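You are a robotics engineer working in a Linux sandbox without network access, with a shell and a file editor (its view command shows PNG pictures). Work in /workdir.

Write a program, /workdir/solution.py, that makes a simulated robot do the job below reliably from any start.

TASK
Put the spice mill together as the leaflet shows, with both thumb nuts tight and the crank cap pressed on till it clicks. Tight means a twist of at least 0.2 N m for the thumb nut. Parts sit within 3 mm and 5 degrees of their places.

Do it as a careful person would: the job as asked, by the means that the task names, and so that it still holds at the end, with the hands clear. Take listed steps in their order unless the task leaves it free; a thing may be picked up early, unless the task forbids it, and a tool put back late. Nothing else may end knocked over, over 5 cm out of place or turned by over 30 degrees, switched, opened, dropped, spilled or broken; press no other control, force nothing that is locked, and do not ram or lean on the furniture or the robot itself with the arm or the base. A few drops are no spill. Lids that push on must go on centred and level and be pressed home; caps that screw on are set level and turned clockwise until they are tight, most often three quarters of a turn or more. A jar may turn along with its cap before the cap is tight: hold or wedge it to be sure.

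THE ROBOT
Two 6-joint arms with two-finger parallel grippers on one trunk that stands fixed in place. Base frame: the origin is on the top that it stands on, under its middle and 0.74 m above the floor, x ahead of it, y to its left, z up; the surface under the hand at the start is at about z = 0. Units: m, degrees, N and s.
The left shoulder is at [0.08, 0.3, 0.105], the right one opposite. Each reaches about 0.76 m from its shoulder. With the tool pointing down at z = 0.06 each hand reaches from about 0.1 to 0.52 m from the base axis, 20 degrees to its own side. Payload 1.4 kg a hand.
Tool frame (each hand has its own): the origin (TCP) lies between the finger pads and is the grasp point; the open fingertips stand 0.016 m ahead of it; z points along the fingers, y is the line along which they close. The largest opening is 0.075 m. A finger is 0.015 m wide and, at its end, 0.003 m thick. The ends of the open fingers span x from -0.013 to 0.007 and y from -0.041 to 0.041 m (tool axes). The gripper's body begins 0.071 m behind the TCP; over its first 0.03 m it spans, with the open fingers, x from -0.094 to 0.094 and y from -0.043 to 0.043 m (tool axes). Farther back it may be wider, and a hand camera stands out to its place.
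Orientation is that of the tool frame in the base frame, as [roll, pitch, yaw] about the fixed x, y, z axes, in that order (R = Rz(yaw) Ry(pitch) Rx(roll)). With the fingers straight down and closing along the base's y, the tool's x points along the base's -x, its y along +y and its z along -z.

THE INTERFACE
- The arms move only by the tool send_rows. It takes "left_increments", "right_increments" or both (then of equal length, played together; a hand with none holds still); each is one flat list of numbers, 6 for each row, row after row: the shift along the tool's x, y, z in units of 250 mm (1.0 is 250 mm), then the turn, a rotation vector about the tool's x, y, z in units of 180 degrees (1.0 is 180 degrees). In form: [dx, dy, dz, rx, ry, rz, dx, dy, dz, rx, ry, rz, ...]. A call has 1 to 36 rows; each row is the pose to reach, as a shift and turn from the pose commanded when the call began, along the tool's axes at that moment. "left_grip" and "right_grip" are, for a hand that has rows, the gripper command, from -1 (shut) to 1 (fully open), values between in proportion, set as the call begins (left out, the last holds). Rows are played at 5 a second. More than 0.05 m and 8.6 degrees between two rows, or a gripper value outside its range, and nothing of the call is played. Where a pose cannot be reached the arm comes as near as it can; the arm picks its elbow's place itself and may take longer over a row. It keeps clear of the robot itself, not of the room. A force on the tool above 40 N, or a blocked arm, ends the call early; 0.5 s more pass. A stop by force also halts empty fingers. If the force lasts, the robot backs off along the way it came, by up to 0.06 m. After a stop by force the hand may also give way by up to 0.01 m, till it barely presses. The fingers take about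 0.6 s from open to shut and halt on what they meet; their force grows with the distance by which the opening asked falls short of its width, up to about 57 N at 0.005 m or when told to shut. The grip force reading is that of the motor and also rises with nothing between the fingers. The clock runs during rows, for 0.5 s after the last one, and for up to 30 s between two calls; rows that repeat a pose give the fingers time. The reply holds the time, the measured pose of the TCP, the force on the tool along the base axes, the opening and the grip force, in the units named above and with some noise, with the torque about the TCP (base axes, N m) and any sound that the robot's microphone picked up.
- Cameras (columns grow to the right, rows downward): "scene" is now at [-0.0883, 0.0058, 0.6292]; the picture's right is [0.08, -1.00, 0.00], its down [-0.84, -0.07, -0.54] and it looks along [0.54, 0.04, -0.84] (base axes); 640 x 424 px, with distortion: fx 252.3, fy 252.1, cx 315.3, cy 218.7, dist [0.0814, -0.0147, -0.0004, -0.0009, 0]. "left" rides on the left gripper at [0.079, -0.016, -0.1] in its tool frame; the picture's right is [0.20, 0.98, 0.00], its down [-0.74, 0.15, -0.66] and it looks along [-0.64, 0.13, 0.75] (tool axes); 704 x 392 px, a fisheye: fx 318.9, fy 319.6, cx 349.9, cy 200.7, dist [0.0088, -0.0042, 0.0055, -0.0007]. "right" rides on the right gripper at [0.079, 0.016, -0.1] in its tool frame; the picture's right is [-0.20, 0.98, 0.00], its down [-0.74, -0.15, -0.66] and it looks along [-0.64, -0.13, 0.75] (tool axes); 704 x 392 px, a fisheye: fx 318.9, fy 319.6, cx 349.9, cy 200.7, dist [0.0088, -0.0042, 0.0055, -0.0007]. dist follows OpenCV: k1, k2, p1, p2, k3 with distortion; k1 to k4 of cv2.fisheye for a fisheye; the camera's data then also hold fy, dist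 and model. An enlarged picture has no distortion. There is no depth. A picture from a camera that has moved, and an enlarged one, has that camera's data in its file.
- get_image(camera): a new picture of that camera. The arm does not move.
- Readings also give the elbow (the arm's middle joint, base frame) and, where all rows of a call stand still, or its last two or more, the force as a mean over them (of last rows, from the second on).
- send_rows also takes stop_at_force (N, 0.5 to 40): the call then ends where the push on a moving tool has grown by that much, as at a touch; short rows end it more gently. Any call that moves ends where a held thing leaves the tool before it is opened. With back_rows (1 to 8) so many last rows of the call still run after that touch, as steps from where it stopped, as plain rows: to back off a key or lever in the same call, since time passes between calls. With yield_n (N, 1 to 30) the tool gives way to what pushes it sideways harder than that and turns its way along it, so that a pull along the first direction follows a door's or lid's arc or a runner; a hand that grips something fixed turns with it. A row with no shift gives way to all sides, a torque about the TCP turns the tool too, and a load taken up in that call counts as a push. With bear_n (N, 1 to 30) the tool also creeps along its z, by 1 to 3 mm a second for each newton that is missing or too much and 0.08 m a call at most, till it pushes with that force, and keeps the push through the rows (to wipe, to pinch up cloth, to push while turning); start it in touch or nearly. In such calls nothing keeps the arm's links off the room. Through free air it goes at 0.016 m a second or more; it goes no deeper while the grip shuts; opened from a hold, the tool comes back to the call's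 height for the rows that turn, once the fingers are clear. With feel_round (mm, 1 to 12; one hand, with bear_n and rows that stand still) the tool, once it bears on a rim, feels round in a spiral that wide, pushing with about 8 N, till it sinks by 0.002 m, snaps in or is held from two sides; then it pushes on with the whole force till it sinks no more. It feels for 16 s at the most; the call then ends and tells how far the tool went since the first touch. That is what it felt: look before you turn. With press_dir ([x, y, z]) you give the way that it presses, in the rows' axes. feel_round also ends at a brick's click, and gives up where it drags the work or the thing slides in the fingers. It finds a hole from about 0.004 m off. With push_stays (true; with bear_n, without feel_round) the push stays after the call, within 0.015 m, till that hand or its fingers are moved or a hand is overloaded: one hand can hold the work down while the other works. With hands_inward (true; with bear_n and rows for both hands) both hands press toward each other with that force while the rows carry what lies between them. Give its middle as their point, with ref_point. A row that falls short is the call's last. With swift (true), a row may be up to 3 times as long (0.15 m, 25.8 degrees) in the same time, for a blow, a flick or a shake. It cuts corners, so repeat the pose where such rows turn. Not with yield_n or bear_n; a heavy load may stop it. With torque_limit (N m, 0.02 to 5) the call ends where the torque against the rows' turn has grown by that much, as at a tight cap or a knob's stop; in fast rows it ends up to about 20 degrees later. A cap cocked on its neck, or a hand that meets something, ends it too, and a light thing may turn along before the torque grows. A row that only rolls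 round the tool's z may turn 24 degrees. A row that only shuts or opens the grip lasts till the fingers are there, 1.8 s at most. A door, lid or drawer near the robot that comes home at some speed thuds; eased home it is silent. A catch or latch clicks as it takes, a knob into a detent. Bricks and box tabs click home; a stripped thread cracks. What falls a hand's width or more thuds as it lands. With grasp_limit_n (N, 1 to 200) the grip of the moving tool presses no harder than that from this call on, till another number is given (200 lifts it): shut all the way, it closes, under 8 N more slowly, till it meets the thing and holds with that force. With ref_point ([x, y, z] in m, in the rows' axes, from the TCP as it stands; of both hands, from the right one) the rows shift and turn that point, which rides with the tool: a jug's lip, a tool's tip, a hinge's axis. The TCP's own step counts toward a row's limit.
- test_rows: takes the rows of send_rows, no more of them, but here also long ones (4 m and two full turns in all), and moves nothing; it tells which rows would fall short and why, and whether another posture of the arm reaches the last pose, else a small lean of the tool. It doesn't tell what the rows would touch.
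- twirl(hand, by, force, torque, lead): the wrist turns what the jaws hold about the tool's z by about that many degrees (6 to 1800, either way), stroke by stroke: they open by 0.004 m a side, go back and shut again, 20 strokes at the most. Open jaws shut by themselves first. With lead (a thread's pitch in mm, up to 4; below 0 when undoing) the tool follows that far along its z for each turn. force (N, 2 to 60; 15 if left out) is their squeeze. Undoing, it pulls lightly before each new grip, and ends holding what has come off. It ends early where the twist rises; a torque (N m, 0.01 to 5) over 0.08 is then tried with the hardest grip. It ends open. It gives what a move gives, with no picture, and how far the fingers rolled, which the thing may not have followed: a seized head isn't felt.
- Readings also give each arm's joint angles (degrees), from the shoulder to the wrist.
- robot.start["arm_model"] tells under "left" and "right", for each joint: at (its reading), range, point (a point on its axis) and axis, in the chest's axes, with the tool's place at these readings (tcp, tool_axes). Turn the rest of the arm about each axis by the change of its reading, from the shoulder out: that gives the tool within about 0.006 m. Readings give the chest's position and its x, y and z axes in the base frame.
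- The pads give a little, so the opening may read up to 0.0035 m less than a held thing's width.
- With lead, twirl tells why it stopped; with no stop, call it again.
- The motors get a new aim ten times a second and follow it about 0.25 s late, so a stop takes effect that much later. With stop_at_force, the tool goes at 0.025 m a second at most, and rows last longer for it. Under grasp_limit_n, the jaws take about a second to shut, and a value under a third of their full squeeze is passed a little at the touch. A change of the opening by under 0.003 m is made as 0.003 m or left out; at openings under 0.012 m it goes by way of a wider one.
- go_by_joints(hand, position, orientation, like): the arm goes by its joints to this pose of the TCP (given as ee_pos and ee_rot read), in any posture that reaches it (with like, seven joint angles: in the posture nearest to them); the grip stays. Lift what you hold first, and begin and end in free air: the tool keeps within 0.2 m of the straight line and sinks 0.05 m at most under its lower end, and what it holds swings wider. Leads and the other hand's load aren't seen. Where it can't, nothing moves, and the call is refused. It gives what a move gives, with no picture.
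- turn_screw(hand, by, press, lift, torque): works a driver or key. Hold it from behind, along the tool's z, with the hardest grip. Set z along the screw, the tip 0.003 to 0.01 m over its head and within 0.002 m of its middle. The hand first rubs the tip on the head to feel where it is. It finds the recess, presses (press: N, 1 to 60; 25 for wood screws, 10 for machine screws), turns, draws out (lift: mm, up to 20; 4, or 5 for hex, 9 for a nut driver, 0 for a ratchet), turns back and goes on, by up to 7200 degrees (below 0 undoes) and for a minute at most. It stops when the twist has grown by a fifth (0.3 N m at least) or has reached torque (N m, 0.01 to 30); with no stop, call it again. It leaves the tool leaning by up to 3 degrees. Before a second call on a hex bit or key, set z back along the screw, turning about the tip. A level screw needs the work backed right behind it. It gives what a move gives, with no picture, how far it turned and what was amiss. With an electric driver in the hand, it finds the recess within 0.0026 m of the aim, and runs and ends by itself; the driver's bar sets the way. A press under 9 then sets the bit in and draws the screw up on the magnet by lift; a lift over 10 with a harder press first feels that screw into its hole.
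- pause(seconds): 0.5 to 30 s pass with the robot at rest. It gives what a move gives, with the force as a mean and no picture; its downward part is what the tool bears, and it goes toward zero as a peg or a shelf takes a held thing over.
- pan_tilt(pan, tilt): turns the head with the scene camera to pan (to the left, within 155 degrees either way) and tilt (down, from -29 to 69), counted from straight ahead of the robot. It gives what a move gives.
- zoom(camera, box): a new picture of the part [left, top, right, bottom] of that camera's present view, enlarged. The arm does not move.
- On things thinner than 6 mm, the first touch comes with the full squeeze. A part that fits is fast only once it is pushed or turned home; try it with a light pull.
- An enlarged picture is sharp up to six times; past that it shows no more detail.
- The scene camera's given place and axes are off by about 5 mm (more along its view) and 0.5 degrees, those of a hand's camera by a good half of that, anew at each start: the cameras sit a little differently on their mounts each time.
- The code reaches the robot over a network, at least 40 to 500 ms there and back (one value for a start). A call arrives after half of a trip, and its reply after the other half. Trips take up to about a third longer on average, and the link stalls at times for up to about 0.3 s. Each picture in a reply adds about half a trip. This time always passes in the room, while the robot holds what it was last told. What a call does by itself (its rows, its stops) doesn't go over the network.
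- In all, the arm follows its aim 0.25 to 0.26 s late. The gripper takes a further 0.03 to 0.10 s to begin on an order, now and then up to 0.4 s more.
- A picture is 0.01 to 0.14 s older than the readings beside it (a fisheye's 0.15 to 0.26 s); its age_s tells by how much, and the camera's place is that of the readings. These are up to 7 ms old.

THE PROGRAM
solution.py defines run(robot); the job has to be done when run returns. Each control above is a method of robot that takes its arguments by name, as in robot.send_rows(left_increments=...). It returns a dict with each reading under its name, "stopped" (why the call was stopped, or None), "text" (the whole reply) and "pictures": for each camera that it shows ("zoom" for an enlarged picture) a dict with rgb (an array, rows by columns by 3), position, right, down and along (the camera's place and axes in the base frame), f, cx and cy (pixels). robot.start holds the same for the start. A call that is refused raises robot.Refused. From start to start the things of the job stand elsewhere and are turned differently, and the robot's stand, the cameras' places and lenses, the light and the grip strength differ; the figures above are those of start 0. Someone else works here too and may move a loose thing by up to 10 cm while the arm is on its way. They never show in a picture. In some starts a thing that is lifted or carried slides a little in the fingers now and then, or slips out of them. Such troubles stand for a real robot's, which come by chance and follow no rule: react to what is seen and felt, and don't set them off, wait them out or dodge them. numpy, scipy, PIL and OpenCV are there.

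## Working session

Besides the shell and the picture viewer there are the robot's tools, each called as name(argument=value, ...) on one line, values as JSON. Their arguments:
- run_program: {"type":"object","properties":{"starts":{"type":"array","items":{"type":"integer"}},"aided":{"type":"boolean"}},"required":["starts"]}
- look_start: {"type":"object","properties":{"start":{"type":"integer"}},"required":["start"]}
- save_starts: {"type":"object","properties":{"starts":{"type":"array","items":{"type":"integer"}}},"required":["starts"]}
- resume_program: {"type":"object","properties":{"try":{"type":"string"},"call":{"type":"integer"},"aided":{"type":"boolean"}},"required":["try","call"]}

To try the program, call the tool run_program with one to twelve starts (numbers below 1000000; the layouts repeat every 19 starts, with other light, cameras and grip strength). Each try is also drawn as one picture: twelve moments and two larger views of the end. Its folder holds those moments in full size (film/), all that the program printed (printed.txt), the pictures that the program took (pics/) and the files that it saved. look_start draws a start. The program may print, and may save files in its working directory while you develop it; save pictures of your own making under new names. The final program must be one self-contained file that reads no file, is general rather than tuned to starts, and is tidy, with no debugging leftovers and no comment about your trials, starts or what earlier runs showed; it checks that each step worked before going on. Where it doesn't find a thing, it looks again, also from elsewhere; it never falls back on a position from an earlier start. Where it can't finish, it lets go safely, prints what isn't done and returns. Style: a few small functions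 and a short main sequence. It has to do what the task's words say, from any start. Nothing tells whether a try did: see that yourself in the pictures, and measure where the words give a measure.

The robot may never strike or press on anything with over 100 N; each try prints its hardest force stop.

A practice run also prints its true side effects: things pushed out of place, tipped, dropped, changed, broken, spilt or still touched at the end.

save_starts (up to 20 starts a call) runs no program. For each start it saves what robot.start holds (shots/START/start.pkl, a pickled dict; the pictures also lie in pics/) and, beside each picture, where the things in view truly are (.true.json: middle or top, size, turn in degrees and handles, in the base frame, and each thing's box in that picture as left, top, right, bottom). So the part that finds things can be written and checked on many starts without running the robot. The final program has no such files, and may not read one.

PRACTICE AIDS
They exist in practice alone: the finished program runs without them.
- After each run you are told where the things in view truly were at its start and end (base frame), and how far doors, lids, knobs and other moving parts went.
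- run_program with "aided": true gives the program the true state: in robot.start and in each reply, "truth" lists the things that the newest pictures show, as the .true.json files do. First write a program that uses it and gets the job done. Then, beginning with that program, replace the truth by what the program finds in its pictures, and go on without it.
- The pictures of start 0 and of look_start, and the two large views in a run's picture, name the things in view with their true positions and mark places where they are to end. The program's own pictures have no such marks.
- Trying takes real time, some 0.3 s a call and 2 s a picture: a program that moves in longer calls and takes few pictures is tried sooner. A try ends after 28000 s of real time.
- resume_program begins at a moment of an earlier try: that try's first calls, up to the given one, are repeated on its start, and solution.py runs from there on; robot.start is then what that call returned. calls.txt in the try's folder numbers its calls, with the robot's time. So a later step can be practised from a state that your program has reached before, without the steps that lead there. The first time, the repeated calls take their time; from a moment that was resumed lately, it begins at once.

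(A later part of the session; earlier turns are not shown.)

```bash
        cv2.fillConvexPoly(mask, cv2.convexHull(cells.round().astype(np.int32)), 1)
    return cv2.dilate(mask, np.ones((2 * margin + 1,) * 2)) > 0


def open_table(view, known):
    """The cells of the table that show in the view beside the known shapes."""
    cells = view.inside(view.pixels(TABLE)) & (unit(TABLE - view.eye) @ view.T[:3, 2] > 0.5)
    for shape, T in (*known, *view.blinds):
        cells &= ~cover(shape, T, view.eye, 3)
    return cells


def tints(view, cells):
    """Which of these cells look warm (wood, brass) and which dark (steel) against the bare table."""
    tone = np.log(cv2.remap(view.rgb, view.pixels(TABLE).astype(np.float32), None, cv2.INTER_LINEAR) + 8.0)
    tone -= np.median(tone[cells], axis=0)
    light = np.where(cells, tone.mean(2), 0).astype(np.float32)
    light -= cv2.morphologyEx(light, cv2.MORPH_CLOSE, np.ones((41, 41)))
    return cells & (tone[..., 0] - tone[..., 2] > 0.4), cells & (light < -0.5)


def largest_patch(mask):
    count, labels, stats, _ = cv2.connectedComponentsWithStats(cv2.morphologyEx(mask.astype(np.uint8), cv2.MORPH_OPEN, np.ones((3, 3))))
    return labels == 1 + stats[1:, 4].argmax() if count > 1 and stats[1:, 4].max() >= 16 else None


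def best_stand(view, shape, poses, reach, others=(), doubt=(5, 5, 0, 0, 0, 5)):
    """The pose on the table, within reach (mm) of one of these, in which a shape fits best, and how well it does."""
    starts = view.search(shape, poses, reach, others, level=True)[:5]
    return max((view.fit(shape, T, T, doubt, T @ pose(shape.middle), others) for T in starts), key=lambda found: found[1])


def recognise(view, things, patch, known, cells, warm, dark):
    """Which of the things makes a patch on the table, and its pose."""
    spot, found = TABLE[patch].mean(0), [(0, None, None)]
    for thing in things:
        shape, turns = thing.shape, np.arange(0, 360 / thing.turns, 7.5 if thing.turns < 6 else 15)
        middle = spot + (view.eye - spot) * shape.middle[2] / view.eye[2]
        poses = [pose(middle * (1, 1, 0), z=turn) @ pose(shape.middle * (-1, -1, 0)) for turn in turns]
        if cover(shape, poses[0], view.eye).sum() > 6 * patch.sum():
            continue
        T, share = best_stand(view, shape, poses, 0.6 * shape.radius / MM + 10, known)
        covered = cover(shape, T, view.eye)
        shown, filled = (covered & cells).sum(), (covered & (warm if thing.warm else warm | dark)).sum()
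        if DEBUG > 1: print(f'     {thing.name} share {share:.2f} shown {shown / covered.sum():.2f} filled {filled / max(shown, 1):.2f} of patch {(covered & patch).sum() / patch.sum():.2f}')
        if share > 0.5 and shown > 0.5 * covered.sum() and filled > 0.45 * shown:
            found.append((share ** 3 * (covered & patch).sum() ** 0.5, thing, T))
    return max(found, key=lambda option: option[0])[1:]


EOF
cat > src/i_bench.py <<'EOF'
# ---------------------------------------------------------------- the bench: what stands where

class Bench:
    def __init__(self, robot):
        self.robot, self.arms = robot, [Arm(robot, "left"), Arm(robot, "right")]
        self.parts = new_parts()
        self.drawer, self.ring, self.spindle, self.hopper, *self.nuts, self.crank, self.cap = self.parts
        self.mill, self.block, self.leaflet = Thing("mill", MILL), Thing("block", BLOCK, 4), Thing("leaflet", LEAFLET)
        self.overview, self.scene_fix = None, np.eye(4)

    def things(self, *but):
        held = [arm.part for arm in self.arms]
        return [t for t in (self.mill, self.block, self.leaflet, *self.parts) if t.T is not None and t not in (*but, *held)]

    def room(self, arm, *but):
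        """All that an arm must keep clear of while the other one rests."""
        fixed = [(np.eye(4), corners) for corners in (TOP, *ROBOT.pieces)] + [(self.mill.T, WALL), (forward(-arm.side, REST), HAND)]
        return Room(fixed + [piece for thing in self.things(*but) for piece in solid(thing)])

    def blinds(self, thing, arm=None):
        """The shapes that may hide the thing."""
        middle = apply(thing.T, thing.shape.middle)
        near = [(t.shape, t.T) for t in self.things(thing, self.leaflet)
                if norm(apply(t.T, t.shape.middle) - middle) < t.shape.radius + thing.shape.radius + 0.06]
        return near + ([(arm.part.shape, arm.T @ arm.hold)] if arm and arm.part not in (None, thing) else [])

    def go(self, arm, T, **options):
        """Moves an arm round the things to a tool pose."""
        self.rest(*[other for other in self.arms if other is not arm or not arm.sure])
        arm.offset, arm.resting = arm.usual_offset, False
        arm.travel(route(arm, self.room(arm), inverse(arm.side, T)), **options)

    def rest(self, *arms):
        for arm in arms:
            if not arm.resting:
                arm.offset = arm.usual_offset
                arm.travel(route(arm, self.room(arm), REST))
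            if not arm.sure:
                arm.jump(REST)
            arm.resting = True

    def scene(self, at=None, radius=0.0):
        """A picture from the scene camera; enlarged round a place, if one is given."""
        if at is None:
            picture = self.robot.get_image(camera="scene")["pictures"]["scene"]
            self.overview = View(picture, self.scene_fix @ camera_pose(picture))
            return self.overview
        picture = self.robot.zoom(camera="scene", box=self.overview.box_round(at, radius))["pictures"]["zoom"]
        return View(picture, self.scene_fix @ camera_pose(picture))

    def find_mill(self):
        poses = [pose((0.32, y, 0), z=turn) for y in (-0.2, 0, 0.2) for turn in range(-66, 67, 6)]
        for pan in (25, -25, 0)[::-1]:
            self.robot.pan_tilt(pan=pan, tilt=58)
            T, share = best_stand(self.scene(), MILL, poses, 120)
            if DEBUG: print('mill', share, T[:2, 3], heading(T))
            if share > 0.55:
                self.mill.T = self.scene(apply(T, MILL.middle), 0.14).locate(MILL, T, (5, 5, 0, 0, 0, 2))[0]
                return
        raise Trouble("the mill is not to be seen")

    def scan(self, look):
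        """Finds the missing things among the patches that stand out from the table in a camera's view."""
        wide, passed = look(), (abs(apply(inv(self.mill.T), TABLE)[..., :2] + (0.045, 0)) > (0.405, 0.57)).any(-1)
        for _ in range(16):
            missing = {t.shape: t for t in (self.block, *self.parts[::-1]) if t.T is None and t is not self.spindle}
            known = [(t.shape, t.T) for t in self.things()]
            cells = open_table(wide, [*known, (ROBOT, np.eye(4))])
            warm, dark = tints(wide, cells) if cells.any() else (cells, cells)
            patch = largest_patch((warm | dark) & ~passed)
            if patch is None or not missing:
                break
            close = look(TABLE[patch].mean(0), 0.04 + 1.5 * CELL * patch.sum() ** 0.5)
            thing, T = recognise(close, missing.values(), patch, known, cells, warm, dark)
            if DEBUG: print('  patch', TABLE[patch].mean(0)[:2], patch.sum(), thing and thing.name, snap(close, [(thing.shape, T, known)] if thing else [], 'patch'))
            if thing is None:
                passed |= patch
                continue
            thing.T = T
            if thing is self.block and self.spindle.T is None:
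                T, share = close.locate(SPINDLE, T, (1, 1, 1, 1, 1, 1), others=known)
                self.spindle.T = thing.T if share > 0.35 else None

    def survey(self):
        """Looks over the table with the scene camera and finds all the loose things anew."""
        self.rest(*self.arms)
        for thing in (self.block, *self.parts):
            thing.T = thing.T if thing.fitted else None
        poses = [self.mill.T @ pose((0.17, y, 0), z=turn) for y in (-0.3, -0.1, 0.1, 0.3) for turn in range(-21, 22, 3)]
        T, share = best_stand(self.scene(), LEAFLET, poses, 130, [(MILL, self.mill.T)], (10, 10, 3, 0.5, 0.5, 3))
        if DEBUG: print('leaflet', share, T[:2, 3], heading(T))
        self.leaflet.T = T if share > 0.42 else None
        self.scan(self.scene)

    def search(self):
        """Looks with the hands, from close by, for parts that the scene camera did not show."""
        ring = lathe((45, 10), sides=12)
        for x, y in ((0.13, 0), (0.12, 0.16), (0.12, -0.16), (-0.16, 0), (0, 0.3), (0, -0.3), (-0.1, 0.42), (-0.1, -0.42)):
            if all(part.T is not None for part in self.parts):
                return
            point = apply(self.mill.T, (x, y, 0))
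            options = [(sum(MILL.hides(ring + (x, y, 0), apply(inv(self.mill.T) @ T, arm.lens.eye))) + 20 * norm(T[:3, 3] - point), arm, T)
                       for arm in self.arms for T in vantages(arm, self.room(arm), point)]
            if options:
                _, arm, T = min(options, key=lambda option: option[0])
                self.go(arm, T, opening=75)
                self.scan(arm.look)

    def sight(self, arm, doubt=(2, 2, 2, 0.6, 0.6, 0.6)):
        """Finds where the hand truly is from its view of the mill."""
        rough, before, arm.offset = doubt[0] > 5, arm.offset, arm.usual_offset
        view = arm.look() if rough else arm.look(apply(self.mill.T, (0, 0, 0.075)), 0.11)
        T, share = view.locate(MILL, self.mill.T, doubt, arm.T, self.blinds(self.mill, arm), *((100, 6) if rough else ()))
        if DEBUG: print(f'  sight {share:.2f}', apart(arm.T, self.mill.T @ inv(T) @ arm.T, (0, 0, 0)), snap(view, [(MILL, T, self.blinds(self.mill, arm))], 'sight'))
        if share > 0.55:
            arm.learn(T, self.mill.T)
        else:
            arm.offset = before
        return share > 0.55

    def sample_views(self, arm):
        """Looks at the mill from postures far apart; gives their joint readings and the mill's pose in the tool frame."""
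        poses, samples, tried = vantages(arm, self.room(arm), apply(self.mill.T, (0, 0, 0.06))), [], []
        while poses and len(samples) < 4 and len(tried) < 8:
            others = tried or [np.array([0, 0, 200, 0, 90, 0])]
            poses.sort(key=lambda T: min(norm((inverse(arm.side, T) - q) * (1, 2, 2, 1, 1, 0.5)) for q in others))
            self.go(arm, poses.pop(), opening=75)
            tried.append(arm.q)
            if self.sight(arm, (14, 14, 8, 4, 4, 4)):
                arm.usual_offset = arm.offset
                if self.sight(arm):
                    samples.append((arm.q - arm.offset, inv(arm.T) @ self.mill.T))
        if len(samples) < 2:
            raise Trouble(f"the {arm.name} hand does not see the mill")
        return samples

    def calibrate(self):
        """Finds the errors of the joint readings, and by how much the scene camera misplaces things."""
        def misfit(x):
            mill = moved(self.mill.T, *x[12:14]) @ pose(z=x[14])
            errors = [apart(mill, forward(arm.side, q + offset) @ seen, (0, 0, 0.06)) / (1, 1, 1, 0.4, 0.4, 0.4)
                      for arm, offset, views in zip(self.arms, (x[:6], x[6:12]), samples) for q, seen in views]
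            return np.r_[np.ravel(errors), x / np.r_[(1, 0.6, 0.6, 3, 3, 3) * 2, 12, 12, 1]]
        samples = [self.sample_views(arm) for arm in self.arms]
        x = least_squares(misfit, np.zeros(15), loss="soft_l1", f_scale=2).x
        if DEBUG: print('calib', x, 'rms', np.sqrt((misfit(x)[:-15] ** 2).mean()))
        self.arms[0].usual_offset, self.arms[1].usual_offset = x[:6], x[6:12]
        self.scene_fix = moved(self.mill.T, *x[12:14]) @ pose(z=x[14]) @ inv(self.mill.T)
        for thing in self.things():
            thing.T = self.scene_fix @ thing.T

    def spot(self, arm, part, doubt):
        """Finds a part anew from the hand, near where it is thought to be."""
        view = arm.look(apply(part.T, part.shape.middle), part.shape.radius + 2 * doubt[0] * MM)
        T, share = view.locate(part.shape, part.T, doubt, others=self.blinds(part, arm))
        if DEBUG: print(f'  spot {part.name} {share:.2f}', apart(part.T, T, (0, 0, 0)), snap(view, [(part.shape, T, self.blinds(part, arm))], 'spot'))
        if share > 0.5:
            part.T = T
        return share > 0.5


EOF
cat > src/j_handle.py <<'EOF'
# ---------------------------------------------------------------- handling parts

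DOWN = np.array([0, 0, -1.0])
PECKS = [(0, 0), (0, 0), (0.9, 0), (-0.9, 0), (0, 0.8), (0, -0.8), (1.7, 0), (-1.7, 0)]


def check_hold(arm):
    """Measures how the part sits in the fingers."""
    part, grasp = arm.part, arm.T @ pose((0, 0, 0.01))
    if abs(arm.opening - part.width + 1.5) > 5:
        arm.part = None
        raise Trouble(f"the {part.name} is not in the fingers")
    view = arm.look(apply(arm.T @ arm.hold, part.shape.middle), part.shape.radius + 8 * MM)
    T, share = view.locate(part.shape, arm.T @ arm.hold, (1.5, 0.5, 1.5, 0.7, 1.5, 0.7), grasp)
    if share < 0.62:
        slid = view.locate(part.shape, arm.T @ arm.hold, (5, 0.7, 5, 3, 12, 8), grasp, guesses=100, fits=6)
        T, share = slid if slid[1] > share + 0.05 else (T, share)
    if DEBUG: print(f'  hold {part.name} {arm.opening:.1f} {share:.2f}', untwist(inv(arm.T) @ T @ inv(arm.hold)) / UNITS, snap(view, [(part.shape, T, ())], 'hold'))
    if share < 0.45:
        raise Trouble(f"the {part.name} sits askew in the fingers")
    arm.hold = inv(arm.T) @ T


def way_out(bench, part, T):
    """The shift (mm) that frees a part from the table, or from the mill if it is there."""
    if norm((T - bench.mill.T @ part.seat)[:2, 3]) > 0.05:
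        return 0, 0, 25
    return bench.mill.T[:3, :3] @ part.entry + (0, 0, 6 if part.entry[2] else 0)


def take(bench, arm, part, grip):
    bench.go(arm, part.T @ grip @ pose((0, 0, -45 * MM)), opening=gape(part))
    for doubt, back in (((10, 10, 5, 1, 1, 4), 12), ((2, 2, 2, 0.7, 0.7, 1), 0)):
        if not bench.spot(arm, part, doubt):
            raise Trouble(f"the {part.name} is not where it was")
        arm.glide(part.T @ grip @ pose((0, 0, -back * MM)), step=8 if back else 4)
    arm.settle(part.T @ grip, (0, 0, 0.01), (1, 1, 1, 1.2, 1.2, 1.5))
    arm.grip(0, grasp_limit_n=200)
    arm.part, arm.hold = part, inv(arm.T) @ part.T
    arm.hold[1, 3] -= apply(arm.hold, (0, 0, (part.tips + 5) * MM))[1]
    arm.glide(moved(arm.T, *way_out(bench, part, part.T)), step=5)
    check_hold(arm)


def let_go(arm, width):
    """Takes the strain off, opens the fingers and backs away."""
    arm.play([arm.q + arm.lead(np.zeros(6))] * 2)
    arm.grip(min(75, width + 14))
    arm.glide(arm.T @ pose((0, 0, -35 * MM)))


def release(arm):
    part, arm.part = arm.part, None
    part.T = arm.T @ arm.hold
    let_go(arm, part.width)


def set_down(bench, arm, T):
    bench.go(arm, moved(T, z=25) @ inv(arm.hold))
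    check_hold(arm)
    arm.glide(moved(T, z=-4) @ inv(arm.hold), step=4)
    part = arm.part
    release(arm)
    part.T = pose(part.T[:3, 3] * (1, 1, 0), z=heading(part.T))


def free_places(bench, part):
    """Places on the table, between the arms, with room for the part in any turn."""
    others = Room([piece for thing in bench.things(part) for piece in solid(thing)] + [(np.eye(4), c) for c in ROBOT.pieces]
                  + ([] if bench.drawer.fitted or part is bench.drawer else [(bench.mill.T, DRAWER_LANE)]))
    middle = part.shape.middle * (1, 1, 0)
    rim = lathe((norm(part.shape.corners[:, :2] - middle[:2], axis=1).max() / MM, 5), (0, 5), sides=16)
    places = [(others.gap(pose((x, y, 0)), rim), (x, y, 0)) for x in np.arange(0.13, 0.46, 0.03) for y in np.arange(-0.39, 0.4, 0.03)
              if (abs(apply(inv(bench.mill.T), (x, y, 0))[:2] + (0.03, 0)) < (0.27, 0.48)).all()]
    chosen = []
    for gap, place in sorted(places, key=lambda p: 60 * abs(p[1][1]) - min(p[0], 40)):
        if gap > 10 and len(chosen) < 12 and all(norm(np.subtract(place, other)) > 0.065 for other in chosen):
            chosen.append(place)
    return chosen


def fitting_tables(bench, part):
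    entry = bench.mill.T[:3, :3] @ part.entry
    rooms = {arm: bench.room(arm, part, *(() if part is not bench.drawer else [p for p in bench.parts if in_lane(bench, p)])) for arm in bench.arms}
    return {arm: with_swing(ease_table(arm, rooms[arm], part, bench.mill.T @ part.seat, entry), part.swing) for arm in bench.arms}


def in_lane(bench, part):
    return part.T is not None and Room([(bench.mill.T, DRAWER_LANE)]).gap(part.T, part.shape.cloud) == 0


def plan_fit(bench, part, taking, fitting):
    """The best (ease, arm, grip, seat) for taking the part straight to its seat."""
    options = [(*pair_up(part, taking[arm], fitting[arm], range(0, 360, 360 // part.turns)), arm) for arm in bench.arms]
    score, tilt, head, turn, arm = max(options, key=lambda option: option[0])
    return score, arm, grip_on(part, head, tilt), bench.mill.T @ part.seat @ pose(z=turn)


def plan_relay(bench, part, taking, fitting):
    """The best (ease, arm, grip, pose) for moving the part to a place on the table from which it can be fitted."""
    options, rooms = [(-np.inf,) * 4], {arm: bench.room(arm, part) for arm in bench.arms}
    round_part = norm(part.shape.middle[:2]) < MM
    for place, turn in itertools.product(free_places(bench, part), ALL_ROUND[::2]):
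        T = pose(place, z=turn) @ pose(part.shape.middle * (-1, -1, 0))
        if round_part and turn:
            tables = {arm: np.roll(table, -2, axis=1) for arm, table in tables.items()}
        else:
            tables = {arm: ease_table(arm, rooms[arm], part, T, headings=ALL_ROUND if round_part else part.headings) for arm in bench.arms}
        onward = plan_fit(bench, part, tables, fitting)[0]
        for arm in bench.arms:
            score, tilt, head, _ = pair_up(part, taking[arm], tables[arm], [0])
            options.append((min(score, onward) + 0.1 * abs(score - onward) if min(score, onward) > -20 else -99, arm, grip_on(part, head, tilt), T))
    return max(options, key=lambda option: option[0])


def fetch(bench, part, aside=False):
    """Takes the part with a hand that can fit it, moving it over the table first if need be; or just moves it aside."""
    for _ in range(3):
        taking = {arm: ease_table(arm, bench.room(arm, part), part, part.T) for arm in bench.arms}
        fitting = fitting_tables(bench, part)
        score, arm, grip, seat = plan_fit(bench, part, taking, fitting)
        if DEBUG: print('plan', part.name, round(score, 1), arm.name, round(180 - lean(grip)), round(heading(grip @ pose(y=180))), 'aside' if aside else '')
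        relay = plan_relay(bench, part, taking, fitting) if aside or (score < 0 and part is not bench.spindle) else (-np.inf,)
        if DEBUG and len(relay) > 1: print('relay', round(relay[0], 1), relay[1].name, round(180 - lean(relay[2])), relay[3][:2, 3], heading(relay[3]))
        if max(relay[0], -np.inf if aside else score) < -8:
            break
        if not aside and relay[0] < score + 2:
            take(bench, arm, part, grip)
            return arm, seat
        _, arm, grip, T = relay
        take(bench, arm, part, grip)
        set_down(bench, arm, T)
        if aside:
            return arm, T
    raise Trouble(f"no hand can take the {part.name}")


def align(bench, arm, T, within=(0.4, 0.4, 1, 0.8, 0.8, 1), point=(0, 0, 0), rounds=4):
    """Brings a point of the held part to its place in a pose near the mill, by eye."""
    check_hold(arm)
    for _ in range(rounds):
        bench.sight(arm)
        at = apply(arm.hold, point)
        error = apart(arm.T, T @ inv(arm.hold), at)
        if DEBUG: print('  align', error)
        if (abs(error) < np.multiply(within, 1.3)).all():
            break
        if abs(error).max() > 4:
            arm.glide(T @ inv(arm.hold), step=4)
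        arm.settle(T @ inv(arm.hold), at, within)


def advance(arm, T, way, stride=6):
    """Moves the held part along a way to a pose, in short strides; tells how far (mm) from there it is held up."""
    def left():
        return (T - arm.T @ arm.hold)[:3, 3] @ way / MM
    stalls = 0
    while left() > 1.2 and stalls < 3:
        before, step = left(), min(left(), stride)
        arm.glide(moved(T, *(way * (step - before))) @ inv(arm.hold), step=3)
        if DEBUG: print('   advance', round(before - step, 1), apart(T, arm.T @ arm.hold, (0, 0, 0)), arm.force)
        if before - left() < 0.5 * step and left() > 1.2:
            arm.press(way * (4 + 2 * stalls), arm.hold[:3, 3], shake=0.5)
            if DEBUG: print('   shake', apart(T, arm.T @ arm.hold, (0, 0, 0)), arm.force)
            T = pose((arm.T @ arm.hold - T)[:3, 3] + way * left() * MM) @ T
            stalls += 1 if before - left() > 1.5 else 2
    return left()


def lower(bench, arm, seat, start, goal, **aim):
    """Lowers the held part from one height over its seat to another (mm), trying a little aside if it catches."""
    for peck in PECKS:
        target = moved(seat, *(pose(z=heading(arm.T))[:2, :2] @ peck))
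        align(bench, arm, moved(target, z=start), **aim)
        if advance(arm, moved(target, z=goal), DOWN) < 4:
            return
        arm.glide(moved(arm.T, z=max(3, start - (arm.T @ arm.hold - seat)[2, 3] / MM)), step=3)
    raise Trouble(f"the {arm.part.name} does not go in")


def confirm(bench, arm, part, seat, within=2.5):
    """Checks by eye that a part sits on its seat."""
    part.T = seat
    bench.sight(arm)
    seen = bench.spot(arm, part, (1, 1, 3, 1.5, 1.5, 1.5) if part.entry[2] else (3, 1, 1, 1, 1, 1))
    error = apart(seat, part.T, part.shape.middle)
    if DEBUG: print('  confirm', part.name, seen, error)
    if not seen or norm(error[:3]) > within or norm(error[3:]) > 4:
        raise Trouble(f"the {part.name} is not on its seat")


EOF
cat > src/k_steps.py <<'EOF'
# ---------------------------------------------------------------- the steps of the leaflet

def fit_drawer(bench, drawer):
    for part in bench.parts[1:]:
        if in_lane(bench, part) and part is not bench.spindle:
            fetch(bench, part, aside=True)
    arm, seat = fetch(bench, drawer)
    bench.go(arm, seat @ pose((-0.075, 0, 0.01)) @ inv(arm.hold))
    for side, up in ((0, 0), (0, 0), (0.8, 0.5), (-0.8, 0.5), (0, -1), (0, 1.5)):
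        aim = seat @ pose((0, side * MM, up * MM))
        align(bench, arm, aim @ pose((-0.0595, 0, 0.008), y=1.5), (1.5, 0.5, 1.5, 1, 1, 1), (0.093, 0, 0))
        align(bench, arm, aim @ pose((-0.0595, 0, 0.002), y=1.5), (1.5, 0.5, 2, 1, 1, 1), (0.093, 0, 0), rounds=1)
        if advance(arm, aim @ pose((-0.04, 0, 0.002), y=1.5), seat[:3, 0], 7) < 4 and advance(arm, aim @ pose((0, 0, 0.001)), seat[:3, 0], 14) < 15:
            release(arm)
            return push_drawer(bench, drawer, seat @ pose((0.035, 0, 0)))
        arm.glide(seat @ pose((-0.063, 0, 0.003)) @ inv(arm.hold), step=4)
    raise Trouble("the drawer does not go in")


def push_drawer(bench, drawer, home):
    """Pushes the drawer home by its knob with the shut fingers."""
    tips, knob = Thing("fingertips", CAP, tips=13), home @ pose((-0.029, 0, 0))
    tables = [ease_table(arm, bench.room(arm, drawer), tips, knob, knob[:3, 0] * -60)[:, 0] for arm in bench.arms]
    k, i = np.unravel_index(np.argmax(tables), np.shape(tables))
    arm, grip = bench.arms[k], grip_on(tips, 0, TILTS[i])
    bench.go(arm, knob @ pose((-0.06, 0, 0)) @ grip, opening=0)
    bench.sight(arm)
    for x in (-40, -20, 0, 12, -30):
        arm.glide(knob @ pose((x * MM, 0, 0)) @ grip, step=4)
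        if DEBUG: print('  poke', x, apart(knob @ grip, arm.T, (0, 0, 0)), arm.force)
    confirm(bench, arm, drawer, home)


def fit_ring(bench, ring):
    arm, seat = fetch(bench, ring)
    bench.go(arm, moved(seat, z=28) @ inv(arm.hold))
    lower(bench, arm, seat, 16, -1)
    release(arm)
    confirm(bench, arm, ring, seat)


def fit_spindle(bench, spindle):
    arm, seat = fetch(bench, spindle)
    bench.go(arm, moved(seat, z=48) @ inv(arm.hold))
    lower(bench, arm, seat, 37, 12, within=(1, 1, 2, 1, 1, 30), rounds=2)
    lower(bench, arm, seat, 11, -1, within=(0.4, 0.4, 1.5, 0.8, 0.8, 30))
    release(arm)
    confirm(bench, arm, spindle, seat)


def fit_hopper(bench, hopper):
    arm, seat = fetch(bench, hopper)
    bench.go(arm, moved(seat, z=104) @ inv(arm.hold))
    lower(bench, arm, seat, 55, 24, within=(0.6, 0.6, 2, 0.7, 0.7, 1), point=(0, 0, 0.04))
    lower(bench, arm, seat, 24, -1, within=(0.5, 0.5, 1.5, 0.7, 0.7, 0.5))
    release(arm)
    confirm(bench, arm, hopper, seat)


def fit_nut(bench, nut):
    arm, seat = fetch(bench, nut)
    bench.go(arm, moved(seat, z=35) @ inv(arm.hold))
    lower(bench, arm, seat, 20, 8, within=(0.4, 0.4, 1, 0.7, 0.7, 20))
    release(arm)
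    confirm(bench, screw_down(bench, nut), nut, seat)


def widest_swing(bench, nut):
    """The arm, tilt, middle heading and half stroke with which a nut on its stud is best turned."""
    options = []
    for arm in bench.arms:
        table = ease_table(arm, bench.room(arm, nut), nut, bench.mill.T @ nut.seat, (0, 0, 10))
        for half in range(15, 91, 15):
            least = with_swing(table, half)
            i, j = np.unravel_index(least.argmax(), least.shape)
            options.append((min(least[i, j], 5) + 0.1 * half - 99 * (least[i, j] < 0), arm, TILTS[i], ALL_ROUND[j], half))
    if DEBUG: print([(round(float(o[0]), 1), o[1].name, *o[2:]) for o in options])
    return max(options, key=lambda option: option[0])[1:]


def screw_down(bench, nut):
    """Runs a nut down its stud, stroke by stroke, until it is tight; gives the arm that did it."""
    arm, tilt, middle, half = widest_swing(bench, nut)
    nut.T = bench.mill.T @ nut.seat @ pose((0, 0, 7 * MM))
    grips = [grip_on(nut, middle + turn, tilt) for turn in np.linspace(half, -half, half * 2 // 7 + 1)]
    bench.go(arm, moved(nut.T, z=25) @ grips[0], opening=40)
    bench.sight(arm)
    arm.glide(nut.T @ grips[0], step=4)
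    for stroke in range(2000 // half):
        if stroke % 3 == 0 and not bench.spot(arm, nut, (1.5, 1.5, 1.5, 0.05, 0.05, 0.05)):
            break
        arm.settle(nut.T @ grips[0], (0, 0, 0.01), (1.5, 1.5, 1.5, 2, 2, 5), tries=2)
        arm.grip(0, grasp_limit_n=30)
        free = arm.follow([moved(nut.T, z=-1) @ grip for grip in grips[1:]], torque_limit=0.25)
        if DEBUG: print('  stroke', stroke, arm.torque, arm.opening, apart(bench.mill.T @ nut.seat, nut.T, (0, 0, 0))[:3], apart(nut.T @ grips[-1], arm.T, (0, 0, 0)))
        if not free and tighten(arm, nut):
            let_go(arm, nut.width)
            return arm
        arm.grip(38)
        now = min(range(len(grips)), key=lambda k: norm(nut.T @ grips[k] - arm.T))
        arm.follow([nut.T @ grip for grip in grips[now::-1]])
    let_go(arm, nut.width)
    raise Trouble("a thumb nut does not get tight")


def tighten(arm, nut):
    """Twists the nut harder and harder with the full grip; tells whether it holds well over the asked twist."""
    arm.grip(0, grasp_limit_n=200)
    for ahead in range(2, 12):
        twisted = nut.T @ pose(z=-ahead) @ inv(nut.T) @ arm.T
        arm.play([inverse(arm.side, twisted) + arm.lag.mean(0)] * 4)
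        if DEBUG: print('   tighten', ahead, arm.torque, round(heading(arm.T), 1), arm.aim - arm.q)
        if abs(arm.torque[2]) > 0.45:
            return True
    return False


def find_hex(bench, arm):
    """Measures where the top of the spindle stands, and how its hexagon is turned."""
    spindle = bench.spindle
    spindle.T = bench.mill.T @ spindle.seat
    bench.sight(arm)
    view, others = arm.look(apply(spindle.T, TIP.middle), 0.015), bench.blinds(spindle, arm)
    centred = view.locate(TIP, spindle.T, (1.2, 1.2, 0.3, 0, 0, 20), others=others)[0]
    poses = [pose(centred[:3, 3], z=heading(spindle.T) + turn) for turn in range(-30, 30, 6)]
    fits = [view.fit(TIP, T, T, (1, 1, 0.3, 0, 0, 4), T, others, 0.3) for T in poses]
    T, share = max(fits, key=lambda found: found[1])
    if DEBUG: print('  hex', np.array([f[1] for f in fits]), apart(spindle.T, T, (0, 0, 0)), snap(view, [(TIP, T, others)], 'hex'))
    if share < 0.5:
        raise Trouble("the top of the spindle is not to be seen")
    spindle.T = T
    return (heading(inv(bench.mill.T) @ T) + 30) % 60 - 30


def fit_crank(bench, crank):
    arm, seat = fetch(bench, crank)
    bench.go(arm, moved(seat, z=48) @ inv(arm.hold))
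    turn = find_hex(bench, arm)
    seat = moved(seat, *(bench.spindle.T - seat)[:2, 3] / MM)
    arm.glide(moved(seat, z=28) @ pose(z=turn) @ inv(arm.hold), step=6)
    lower(bench, arm, seat @ pose(z=turn), 22, -1, within=(0.4, 0.4, 1, 0.7, 0.7, 1.5))
    here = pose((arm.T @ arm.hold)[:3, 3], z=heading(seat))
    arm.follow([here @ pose(z=a) @ inv(arm.hold) for a in np.linspace(turn, -np.clip(turn, -7, 7), 10)])
    arm.settle(here @ inv(arm.hold), arm.hold[:3, 3], (1.5, 1.5, 2, 1.5, 1.5, 0.7))
    release(arm)
    confirm(bench, arm, crank, seat)


def fit_cap(bench, cap):
    arm, seat = fetch(bench, cap)
    bench.go(arm, moved(seat, z=35) @ inv(arm.hold))
    bench.sight(arm)
    bench.spot(arm, bench.crank, (1.2, 1.2, 0.3, 0.3, 0.3, 2))
    seat = moved(seat, *(bench.crank.T - seat)[:2, 3] / MM)
    lower(bench, arm, seat, 11, 3, within=(0.4, 0.4, 1, 0.7, 0.7, 20))
    for force in (8, 14, 20, 26):
        arm.press(DOWN * force, arm.hold[:3, 3])
        if DEBUG: print('  press', force, apart(seat, arm.T @ arm.hold, (0, 0, 0)), arm.force)
    release(arm)
    confirm(bench, arm, cap, seat)


# ---------------------------------------------------------------- the job

def run(robot):
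    if DEBUG: robot = Tap(robot)
    bench = Bench(robot)
    for arm in bench.arms:
        arm.wake()
    bench.find_mill()
    bench.survey()
    bench.calibrate()
    bench.search()
    if DEBUG: report(bench); save(bench, 'wake')
    go_on(bench)


def go_on(bench):
    steps = (fit_drawer, fit_ring, fit_spindle, fit_hopper, fit_nut, fit_nut, fit_crank, fit_cap)
    for k, (part, step) in enumerate(zip(bench.parts, steps)):
        if not part.fitted:
            step(bench, part)
            part.fitted = True
            if DEBUG: save(bench, str(k))
    bench.rest(*bench.arms)
EOF
rm src/j_steps.py
python3 - <<'EOF'
s=open('/workdir/src/h_plan.py').read()
s=s.replace('def ease_table(arm, room, part, T, entry=None):','def ease_table(arm, room, part, T, entry=None, headings=ALL_ROUND):')
s=s.replace('''    for (i, tilt), (j, heading) in itertools.product(enumerate(TILTS), enumerate(ALL_ROUND)):
        tool = T @ grip_on(part, heading, tilt)
''','''    for (i, tilt), heading in itertools.product(enumerate(TILTS), headings):
        j, tool = heading // 15, T @ grip_on(part, heading, tilt)
''')
s=s.replace('(min(a, b) + 0.1 * abs(a - b), tilt','(min(a, b) + 0.1 * min(abs(a - b), 10), tilt')
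open('/workdir/src/h_plan.py','w').write(s)
s=open('/workdir/src/j_handle.py').read()
s=s.replace('(min(score, onward) + 0.1 * abs(score - onward) if min(score, onward) > -20 else -99, arm','(min(score, onward) + 0.1 * min(abs(score - onward), 10), arm')
open('/workdir/src/j_handle.py','w').write(s)
EOF
cat > tmp/s2.py <<'EOF'
import sys; sys.path.insert(0,'/workdir'); sys.path.insert(0,'/workdir/tmp')
from s1 import *
import dev
G=vars(dev)
for f in sorted(glob.glob('/workdir/src/[h-k]*_*.py')): exec(open(f).read(),G)
G['DEBUG']=int(sys.argv[1]); G['snap']=lambda *a:''
class R:
    def __init__(s,i): s.start=pickle.load(open(f'/workdir/shots/{i}/start.pkl','rb'))
    def pan_tilt(s,**k): pass
for i in map(int,sys.argv[2:]) if len(sys.argv)>2 else range(19):
    t0=time.time(); b=G['Bench'](R(i)); F=Fake(i); b.scene=F; b.rest=lambda *a:0; b.find_mill(); b.survey(); out=[]
    for p in b.parts+[b.block]:
        if p.T is None: out.append(p.name+' MISSING'); continue
        c=apply(p.T,p.shape.middle); d,t=min(((norm(c[:2]-t['centre'][:2]),t) for t in F.truth.values()),key=lambda x:x[0]+.003*(p.name.split()[0] not in x[1]['name']))
        dy=(heading(p.T)-t['yaw']-90*(p.name in('drawer','ring burr'))+180/p.turns)%(360/p.turns)-180/p.turns
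        if p.name.split()[0] not in t['name'] or d>.02 or (abs(dy)>4 and p.turns<24): out.append(f"{p.name}->{t['name']} {d*1000:.0f} {dy:.0f}")
    print(i,F.n,round(time.time()-t0,1),b.leaflet.T is not None,out)
EOF
python3 tmp/s2.py 0
```

```text
0 1 2.8 True ['drawer MISSING', 'ring burr MISSING', 'spindle MISSING', 'hopper MISSING', 'thumb nut MISSING', 'thumb nut MISSING', 'crank MISSING', 'crank cap MISSING', 'block MISSING']
1 1 2.4 True ['drawer MISSING', 'ring burr MISSING', 'spindle MISSING', 'hopper MISSING', 'thumb nut MISSING', 'thumb nut MISSING', 'crank MISSING', 'crank cap MISSING', 'block MISSING']
2 1 2.1 True ['drawer MISSING', 'ring burr MISSING', 'spindle MISSING', 'hopper MISSING', 'thumb nut MISSING', 'thumb nut MISSING', 'crank MISSING', 'crank cap MISSING', 'block MISSING']
3 1 2.7 True ['drawer MISSING', 'ring burr MISSING', 'spindle MISSING', 'hopper MISSING', 'thumb nut MISSING', 'thumb nut MISSING', 'crank MISSING', 'crank cap MISSING', 'block MISSING']
4 1 2.7 True ['drawer MISSING', 'ring burr MISSING', 'spindle MISSING', 'hopper MISSING', 'thumb nut MISSING', 'thumb nut MISSING', 'crank MISSING', 'crank cap MISSING', 'block MISSING']
5 1 2.4 True ['drawer MISSING', 'ring burr MISSING', 'spindle MISSING', 'hopper MISSING', 'thumb nut MISSING', 'thumb nut MISSING', 'crank MISSING', 'crank cap MISSING', 'block MISSING']
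6 1 2.0 True ['drawer MISSING', 'ring burr MISSING', 'spindle MISSING', 'hopper MISSING', 'thumb nut MISSING', 'thumb nut MISSING', 'crank MISSING', 'crank cap MISSING', 'block MISSING']
7 2 4.1 True ['drawer MISSING', 'ring burr MISSING', 'spindle MISSING', 'hopper MISSING', 'thumb nut MISSING', 'thumb nut MISSING', 'crank MISSING', 'crank cap MISSING', 'block MISSING']
8 1 2.4 True ['drawer MISSING', 'ring burr MISSING', 'spindle MISSING', 'hopper MISSING', 'thumb nut MISSING', 'thumb nut MISSING', 'crank MISSING', 'crank cap MISSING', 'block MISSING']
9 1 1.9 True ['drawer MISSING', 'ring burr MISSING', 'spindle MISSING', 'hopper MISSING', 'thumb nut MISSING', 'thumb nut MISSING', 'crank MISSING', 'crank cap MISSING', 'block MISSING']
10 1 2.7 True ['drawer MISSING', 'ring burr MISSING', 'spindle MISSING', 'hopper MISSING', 'thumb nut MISSING', 'thumb nut MISSING', 'crank MISSING', 'crank cap MISSING', 'block MISSING']
11 1 2.7 True ['drawer MISSING', 'ring burr MISSING', 'spindle MISSING', 'hopper MISSING', 'thumb nut MISSING', 'thumb nut MISSING', 'crank MISSING', 'crank cap MISSING', 'block MISSING']
12 1 2.1 True ['drawer MISSING', 'ring burr MISSING', 'spindle MISSING', 'hopper MISSING', 'thumb nut MISSING', 'thumb nut MISSING', 'crank MISSING', 'crank cap MISSING', 'block MISSING']
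13 1 1.8 True ['drawer MISSING', 'ring burr MISSING', 'spindle MISSING', 'hopper MISSING', 'thumb nut MISSING', 'thumb nut MISSING', 'crank MISSING', 'crank cap MISSING', 'block MISSING']
14 1 2.2 True ['drawer MISSING', 'ring burr MISSING', 'spindle MISSING', 'hopper MISSING', 'thumb nut MISSING', 'thumb nut MISSING', 'crank MISSING', 'crank cap MISSING', 'block MISSING']
15 1 2.2 True ['drawer MISSING', 'ring burr MISSING', 'spindle MISSING', 'hopper MISSING', 'thumb nut MISSING', 'thumb nut MISSING', 'crank MISSING', 'crank cap MISSING', 'block MISSING']
16 2 2.5 True ['drawer MISSING', 'ring burr MISSING', 'spindle MISSING', 'hopper MISSING', 'thumb nut MISSING', 'thumb nut MISSING', 'crank MISSING', 'crank cap MISSING', 'block MISSING']
17 1 2.1 True ['drawer MISSING', 'ring burr MISSING', 'spindle MISSING', 'hopper MISSING', 'thumb nut MISSING', 'thumb nut MISSING', 'crank MISSING', 'crank cap MISSING', 'block MISSING']
18 1 1.8 True ['drawer MISSING', 'ring burr MISSING', 'spindle MISSING', 'hopper MISSING', 'thumb nut MISSING', 'thumb nut MISSING', 'crank MISSING', 'crank cap MISSING', 'block MISSING']
```

```bash
cd /workdir && ls && ls src exp tmp && wc -l src/*.py exp/common.py && cat mk.sh && cat src/a_head.py src/b_geo.py src/c_kin.py
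```

```text
bund.py
bundle.py
calib_an.py
dev.py
dims.json
dims2.json
exp
fing.py
kin0.py
kin1.py
mk.sh
models0.py
mont.py
old
pics
plot.py
pm.py
runs
shots
solution.py
src
start0
tmp
tools.py
exp:
calib.py
close.py
common.py
e1.py
e10.py
e11.py
e12.py
e13.py
e14.py
e2.py
e3.py
e4.py
e5.py
e6.py
e7.py
e8.py
e9.py
fric.py
fric2.py
survey.py

src:
a_head.py
b_geo.py
c_kin.py
d_shape.py
e_parts.py
f_view.py
fa_survey.py
g_arm.py
h_plan.py
i_bench.py
j_handle.py
k_steps.py

tmp:
a.png
b.png
b3.py
bd.py
bd2.py
bl.py
bm.py
cal.py
cal2.py
cal3.py
calib.pkl
f1.py
f2.py
g1.py
g2.py
g3.py
g4.py
g5.py
g6.py
g7.py
inst.pkl
kid.py
lag.py
m0.png
m1.png
m2.png
s0.png
s1.png
s1.py
s2.png
s2.py
s3.png
s4.png
s5.png
s6.png
v.py
   20 src/a_head.py
   37 src/b_geo.py
   40 src/c_kin.py
   95 src/d_shape.py
   95 src/e_parts.py
  132 src/f_view.py
   62 src/fa_survey.py
  174 src/g_arm.py
  109 src/h_plan.py
  161 src/i_bench.py
  191 src/j_handle.py
  185 src/k_steps.py
  114 exp/common.py
 1415 total
#!/bin/bash
cat "$@" > /workdir/solution.py
import dataclasses
import functools
import itertools
import math

import cv2
import numpy as np
from scipy.optimize import least_squares
from scipy.spatial import ConvexHull
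from scipy.spatial.transform import Rotation

MM = 0.001
ALL_ROUND = tuple(range(0, 360, 15))
inv, norm = np.linalg.inv, np.linalg.norm


class Trouble(Exception):
    """A step that did not work out."""


# ---------------------------------------------------------------- poses

def pose(p=(0, 0, 0), x=0.0, y=0.0, z=0.0):
    """A 4x4 pose from a position (m) and turns about the fixed x, y, z axes (degrees)."""
    (cx, cy, cz), (sx, sy, sz) = np.cos(np.radians([x, y, z])), np.sin(np.radians([x, y, z]))
    return np.array([[cz * cy, cz * sy * sx - sz * cx, cz * sy * cx + sz * sx, p[0]],
                     [sz * cy, sz * sy * sx + cz * cx, sz * sy * cx - cz * sx, p[1]],
                     [-sy, cy * sx, cy * cx, p[2]], [0, 0, 0, 1]])


def twist(v):
    """A pose from a shift and a rotation vector."""
    T = pose(v[:3])
    T[:3, :3] = cv2.Rodrigues(np.array(v[3:], float))[0]
    return T


def untwist(T):
    return np.r_[T[:3, 3], Rotation.from_matrix(T[:3, :3]).as_rotvec()]


def apply(T, points):
    return np.asarray(points) @ T[:3, :3].T + T[:3, 3]


def heading(T):
    return np.degrees(np.arctan2(T[1, 0], T[0, 0]))


def lean(T):
    return np.degrees(np.arccos(np.clip(T[2, 2], -1, 1)))


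def unit(v):
    return v / np.maximum(norm(v, axis=-1, keepdims=True), 1e-12)


# ---------------------------------------------------------------- arm kinematics (side: 1 left, -1 right)

WRIST_TO_TOOL = pose((-0.044, 0, -0.1663), y=180)
LOW, HIGH = np.array([-148, -88, 2, -88, 2, -118]), np.array([173, 118, 175, 88, 178, 118])


def forward(side, q):
    return (pose((0.06, 0.3 * side, 0.105), z=-side * q[0]) @ pose((0.02, 0, 0), y=q[1]) @ pose((0, 0, 0.264), y=q[2] - 90)
            @ pose((0.245, 0, 0.06), y=q[3] - 90) @ pose((0, 0, -0.074), x=side * (q[4] - 90)) @ pose(z=side * q[5])
            @ WRIST_TO_TOOL)


def inverse(side, T):
    wrist = T @ inv(WRIST_TO_TOOL)
    x, y, z = wrist[:3, 3] - (0.06, 0.3 * side, 0.105)
    swing = np.arctan2(y, x)
    R = pose(z=-np.degrees(swing)) @ wrist
    pitch, tip, roll = np.arctan2(R[0, 2], R[2, 2]), np.arcsin(-R[1, 2]), np.arctan2(R[1, 0], R[1, 1])
    r, z = np.hypot(x, y) - 0.02 + 0.074 * np.sin(pitch), z + 0.074 * np.cos(pitch)
    d, upper, fore = np.hypot(r, z), 0.264, np.hypot(0.245, 0.06)
    shoulder = np.arctan2(r, z) - np.arccos(np.clip((upper ** 2 + d ** 2 - fore ** 2) / (2 * upper * d), -1, 1))
    elbow = np.arccos(np.clip((d ** 2 - upper ** 2 - fore ** 2) / (2 * upper * fore), -1, 1)) + np.arctan2(0.06, 0.245)
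    q = np.degrees([-side * swing, shoulder, elbow, np.pi + pitch - shoulder - elbow, np.pi / 2 + side * tip, side * roll])
    return q if d < upper + fore else q + 1000


def apart(A, B, point):
    """From pose A to pose B: the shift of a point that rides on them (mm) and the turn (degrees), in base axes."""
    return np.r_[(apply(B, point) - apply(A, point)) / MM, np.degrees(untwist(B @ inv(A))[3:])]


def jacobian(side, q, point):
    return np.array([apart(forward(side, q), forward(side, q + 0.01 * d), point) for d in np.eye(6)]).T / 0.01


def hand_down(p, yaw=0.0, tilt=0.0):
    """A tool pose with the fingers pointing down, tilted towards the heading yaw."""
    return pose(p, z=yaw) @ pose(y=180 - tilt)
```

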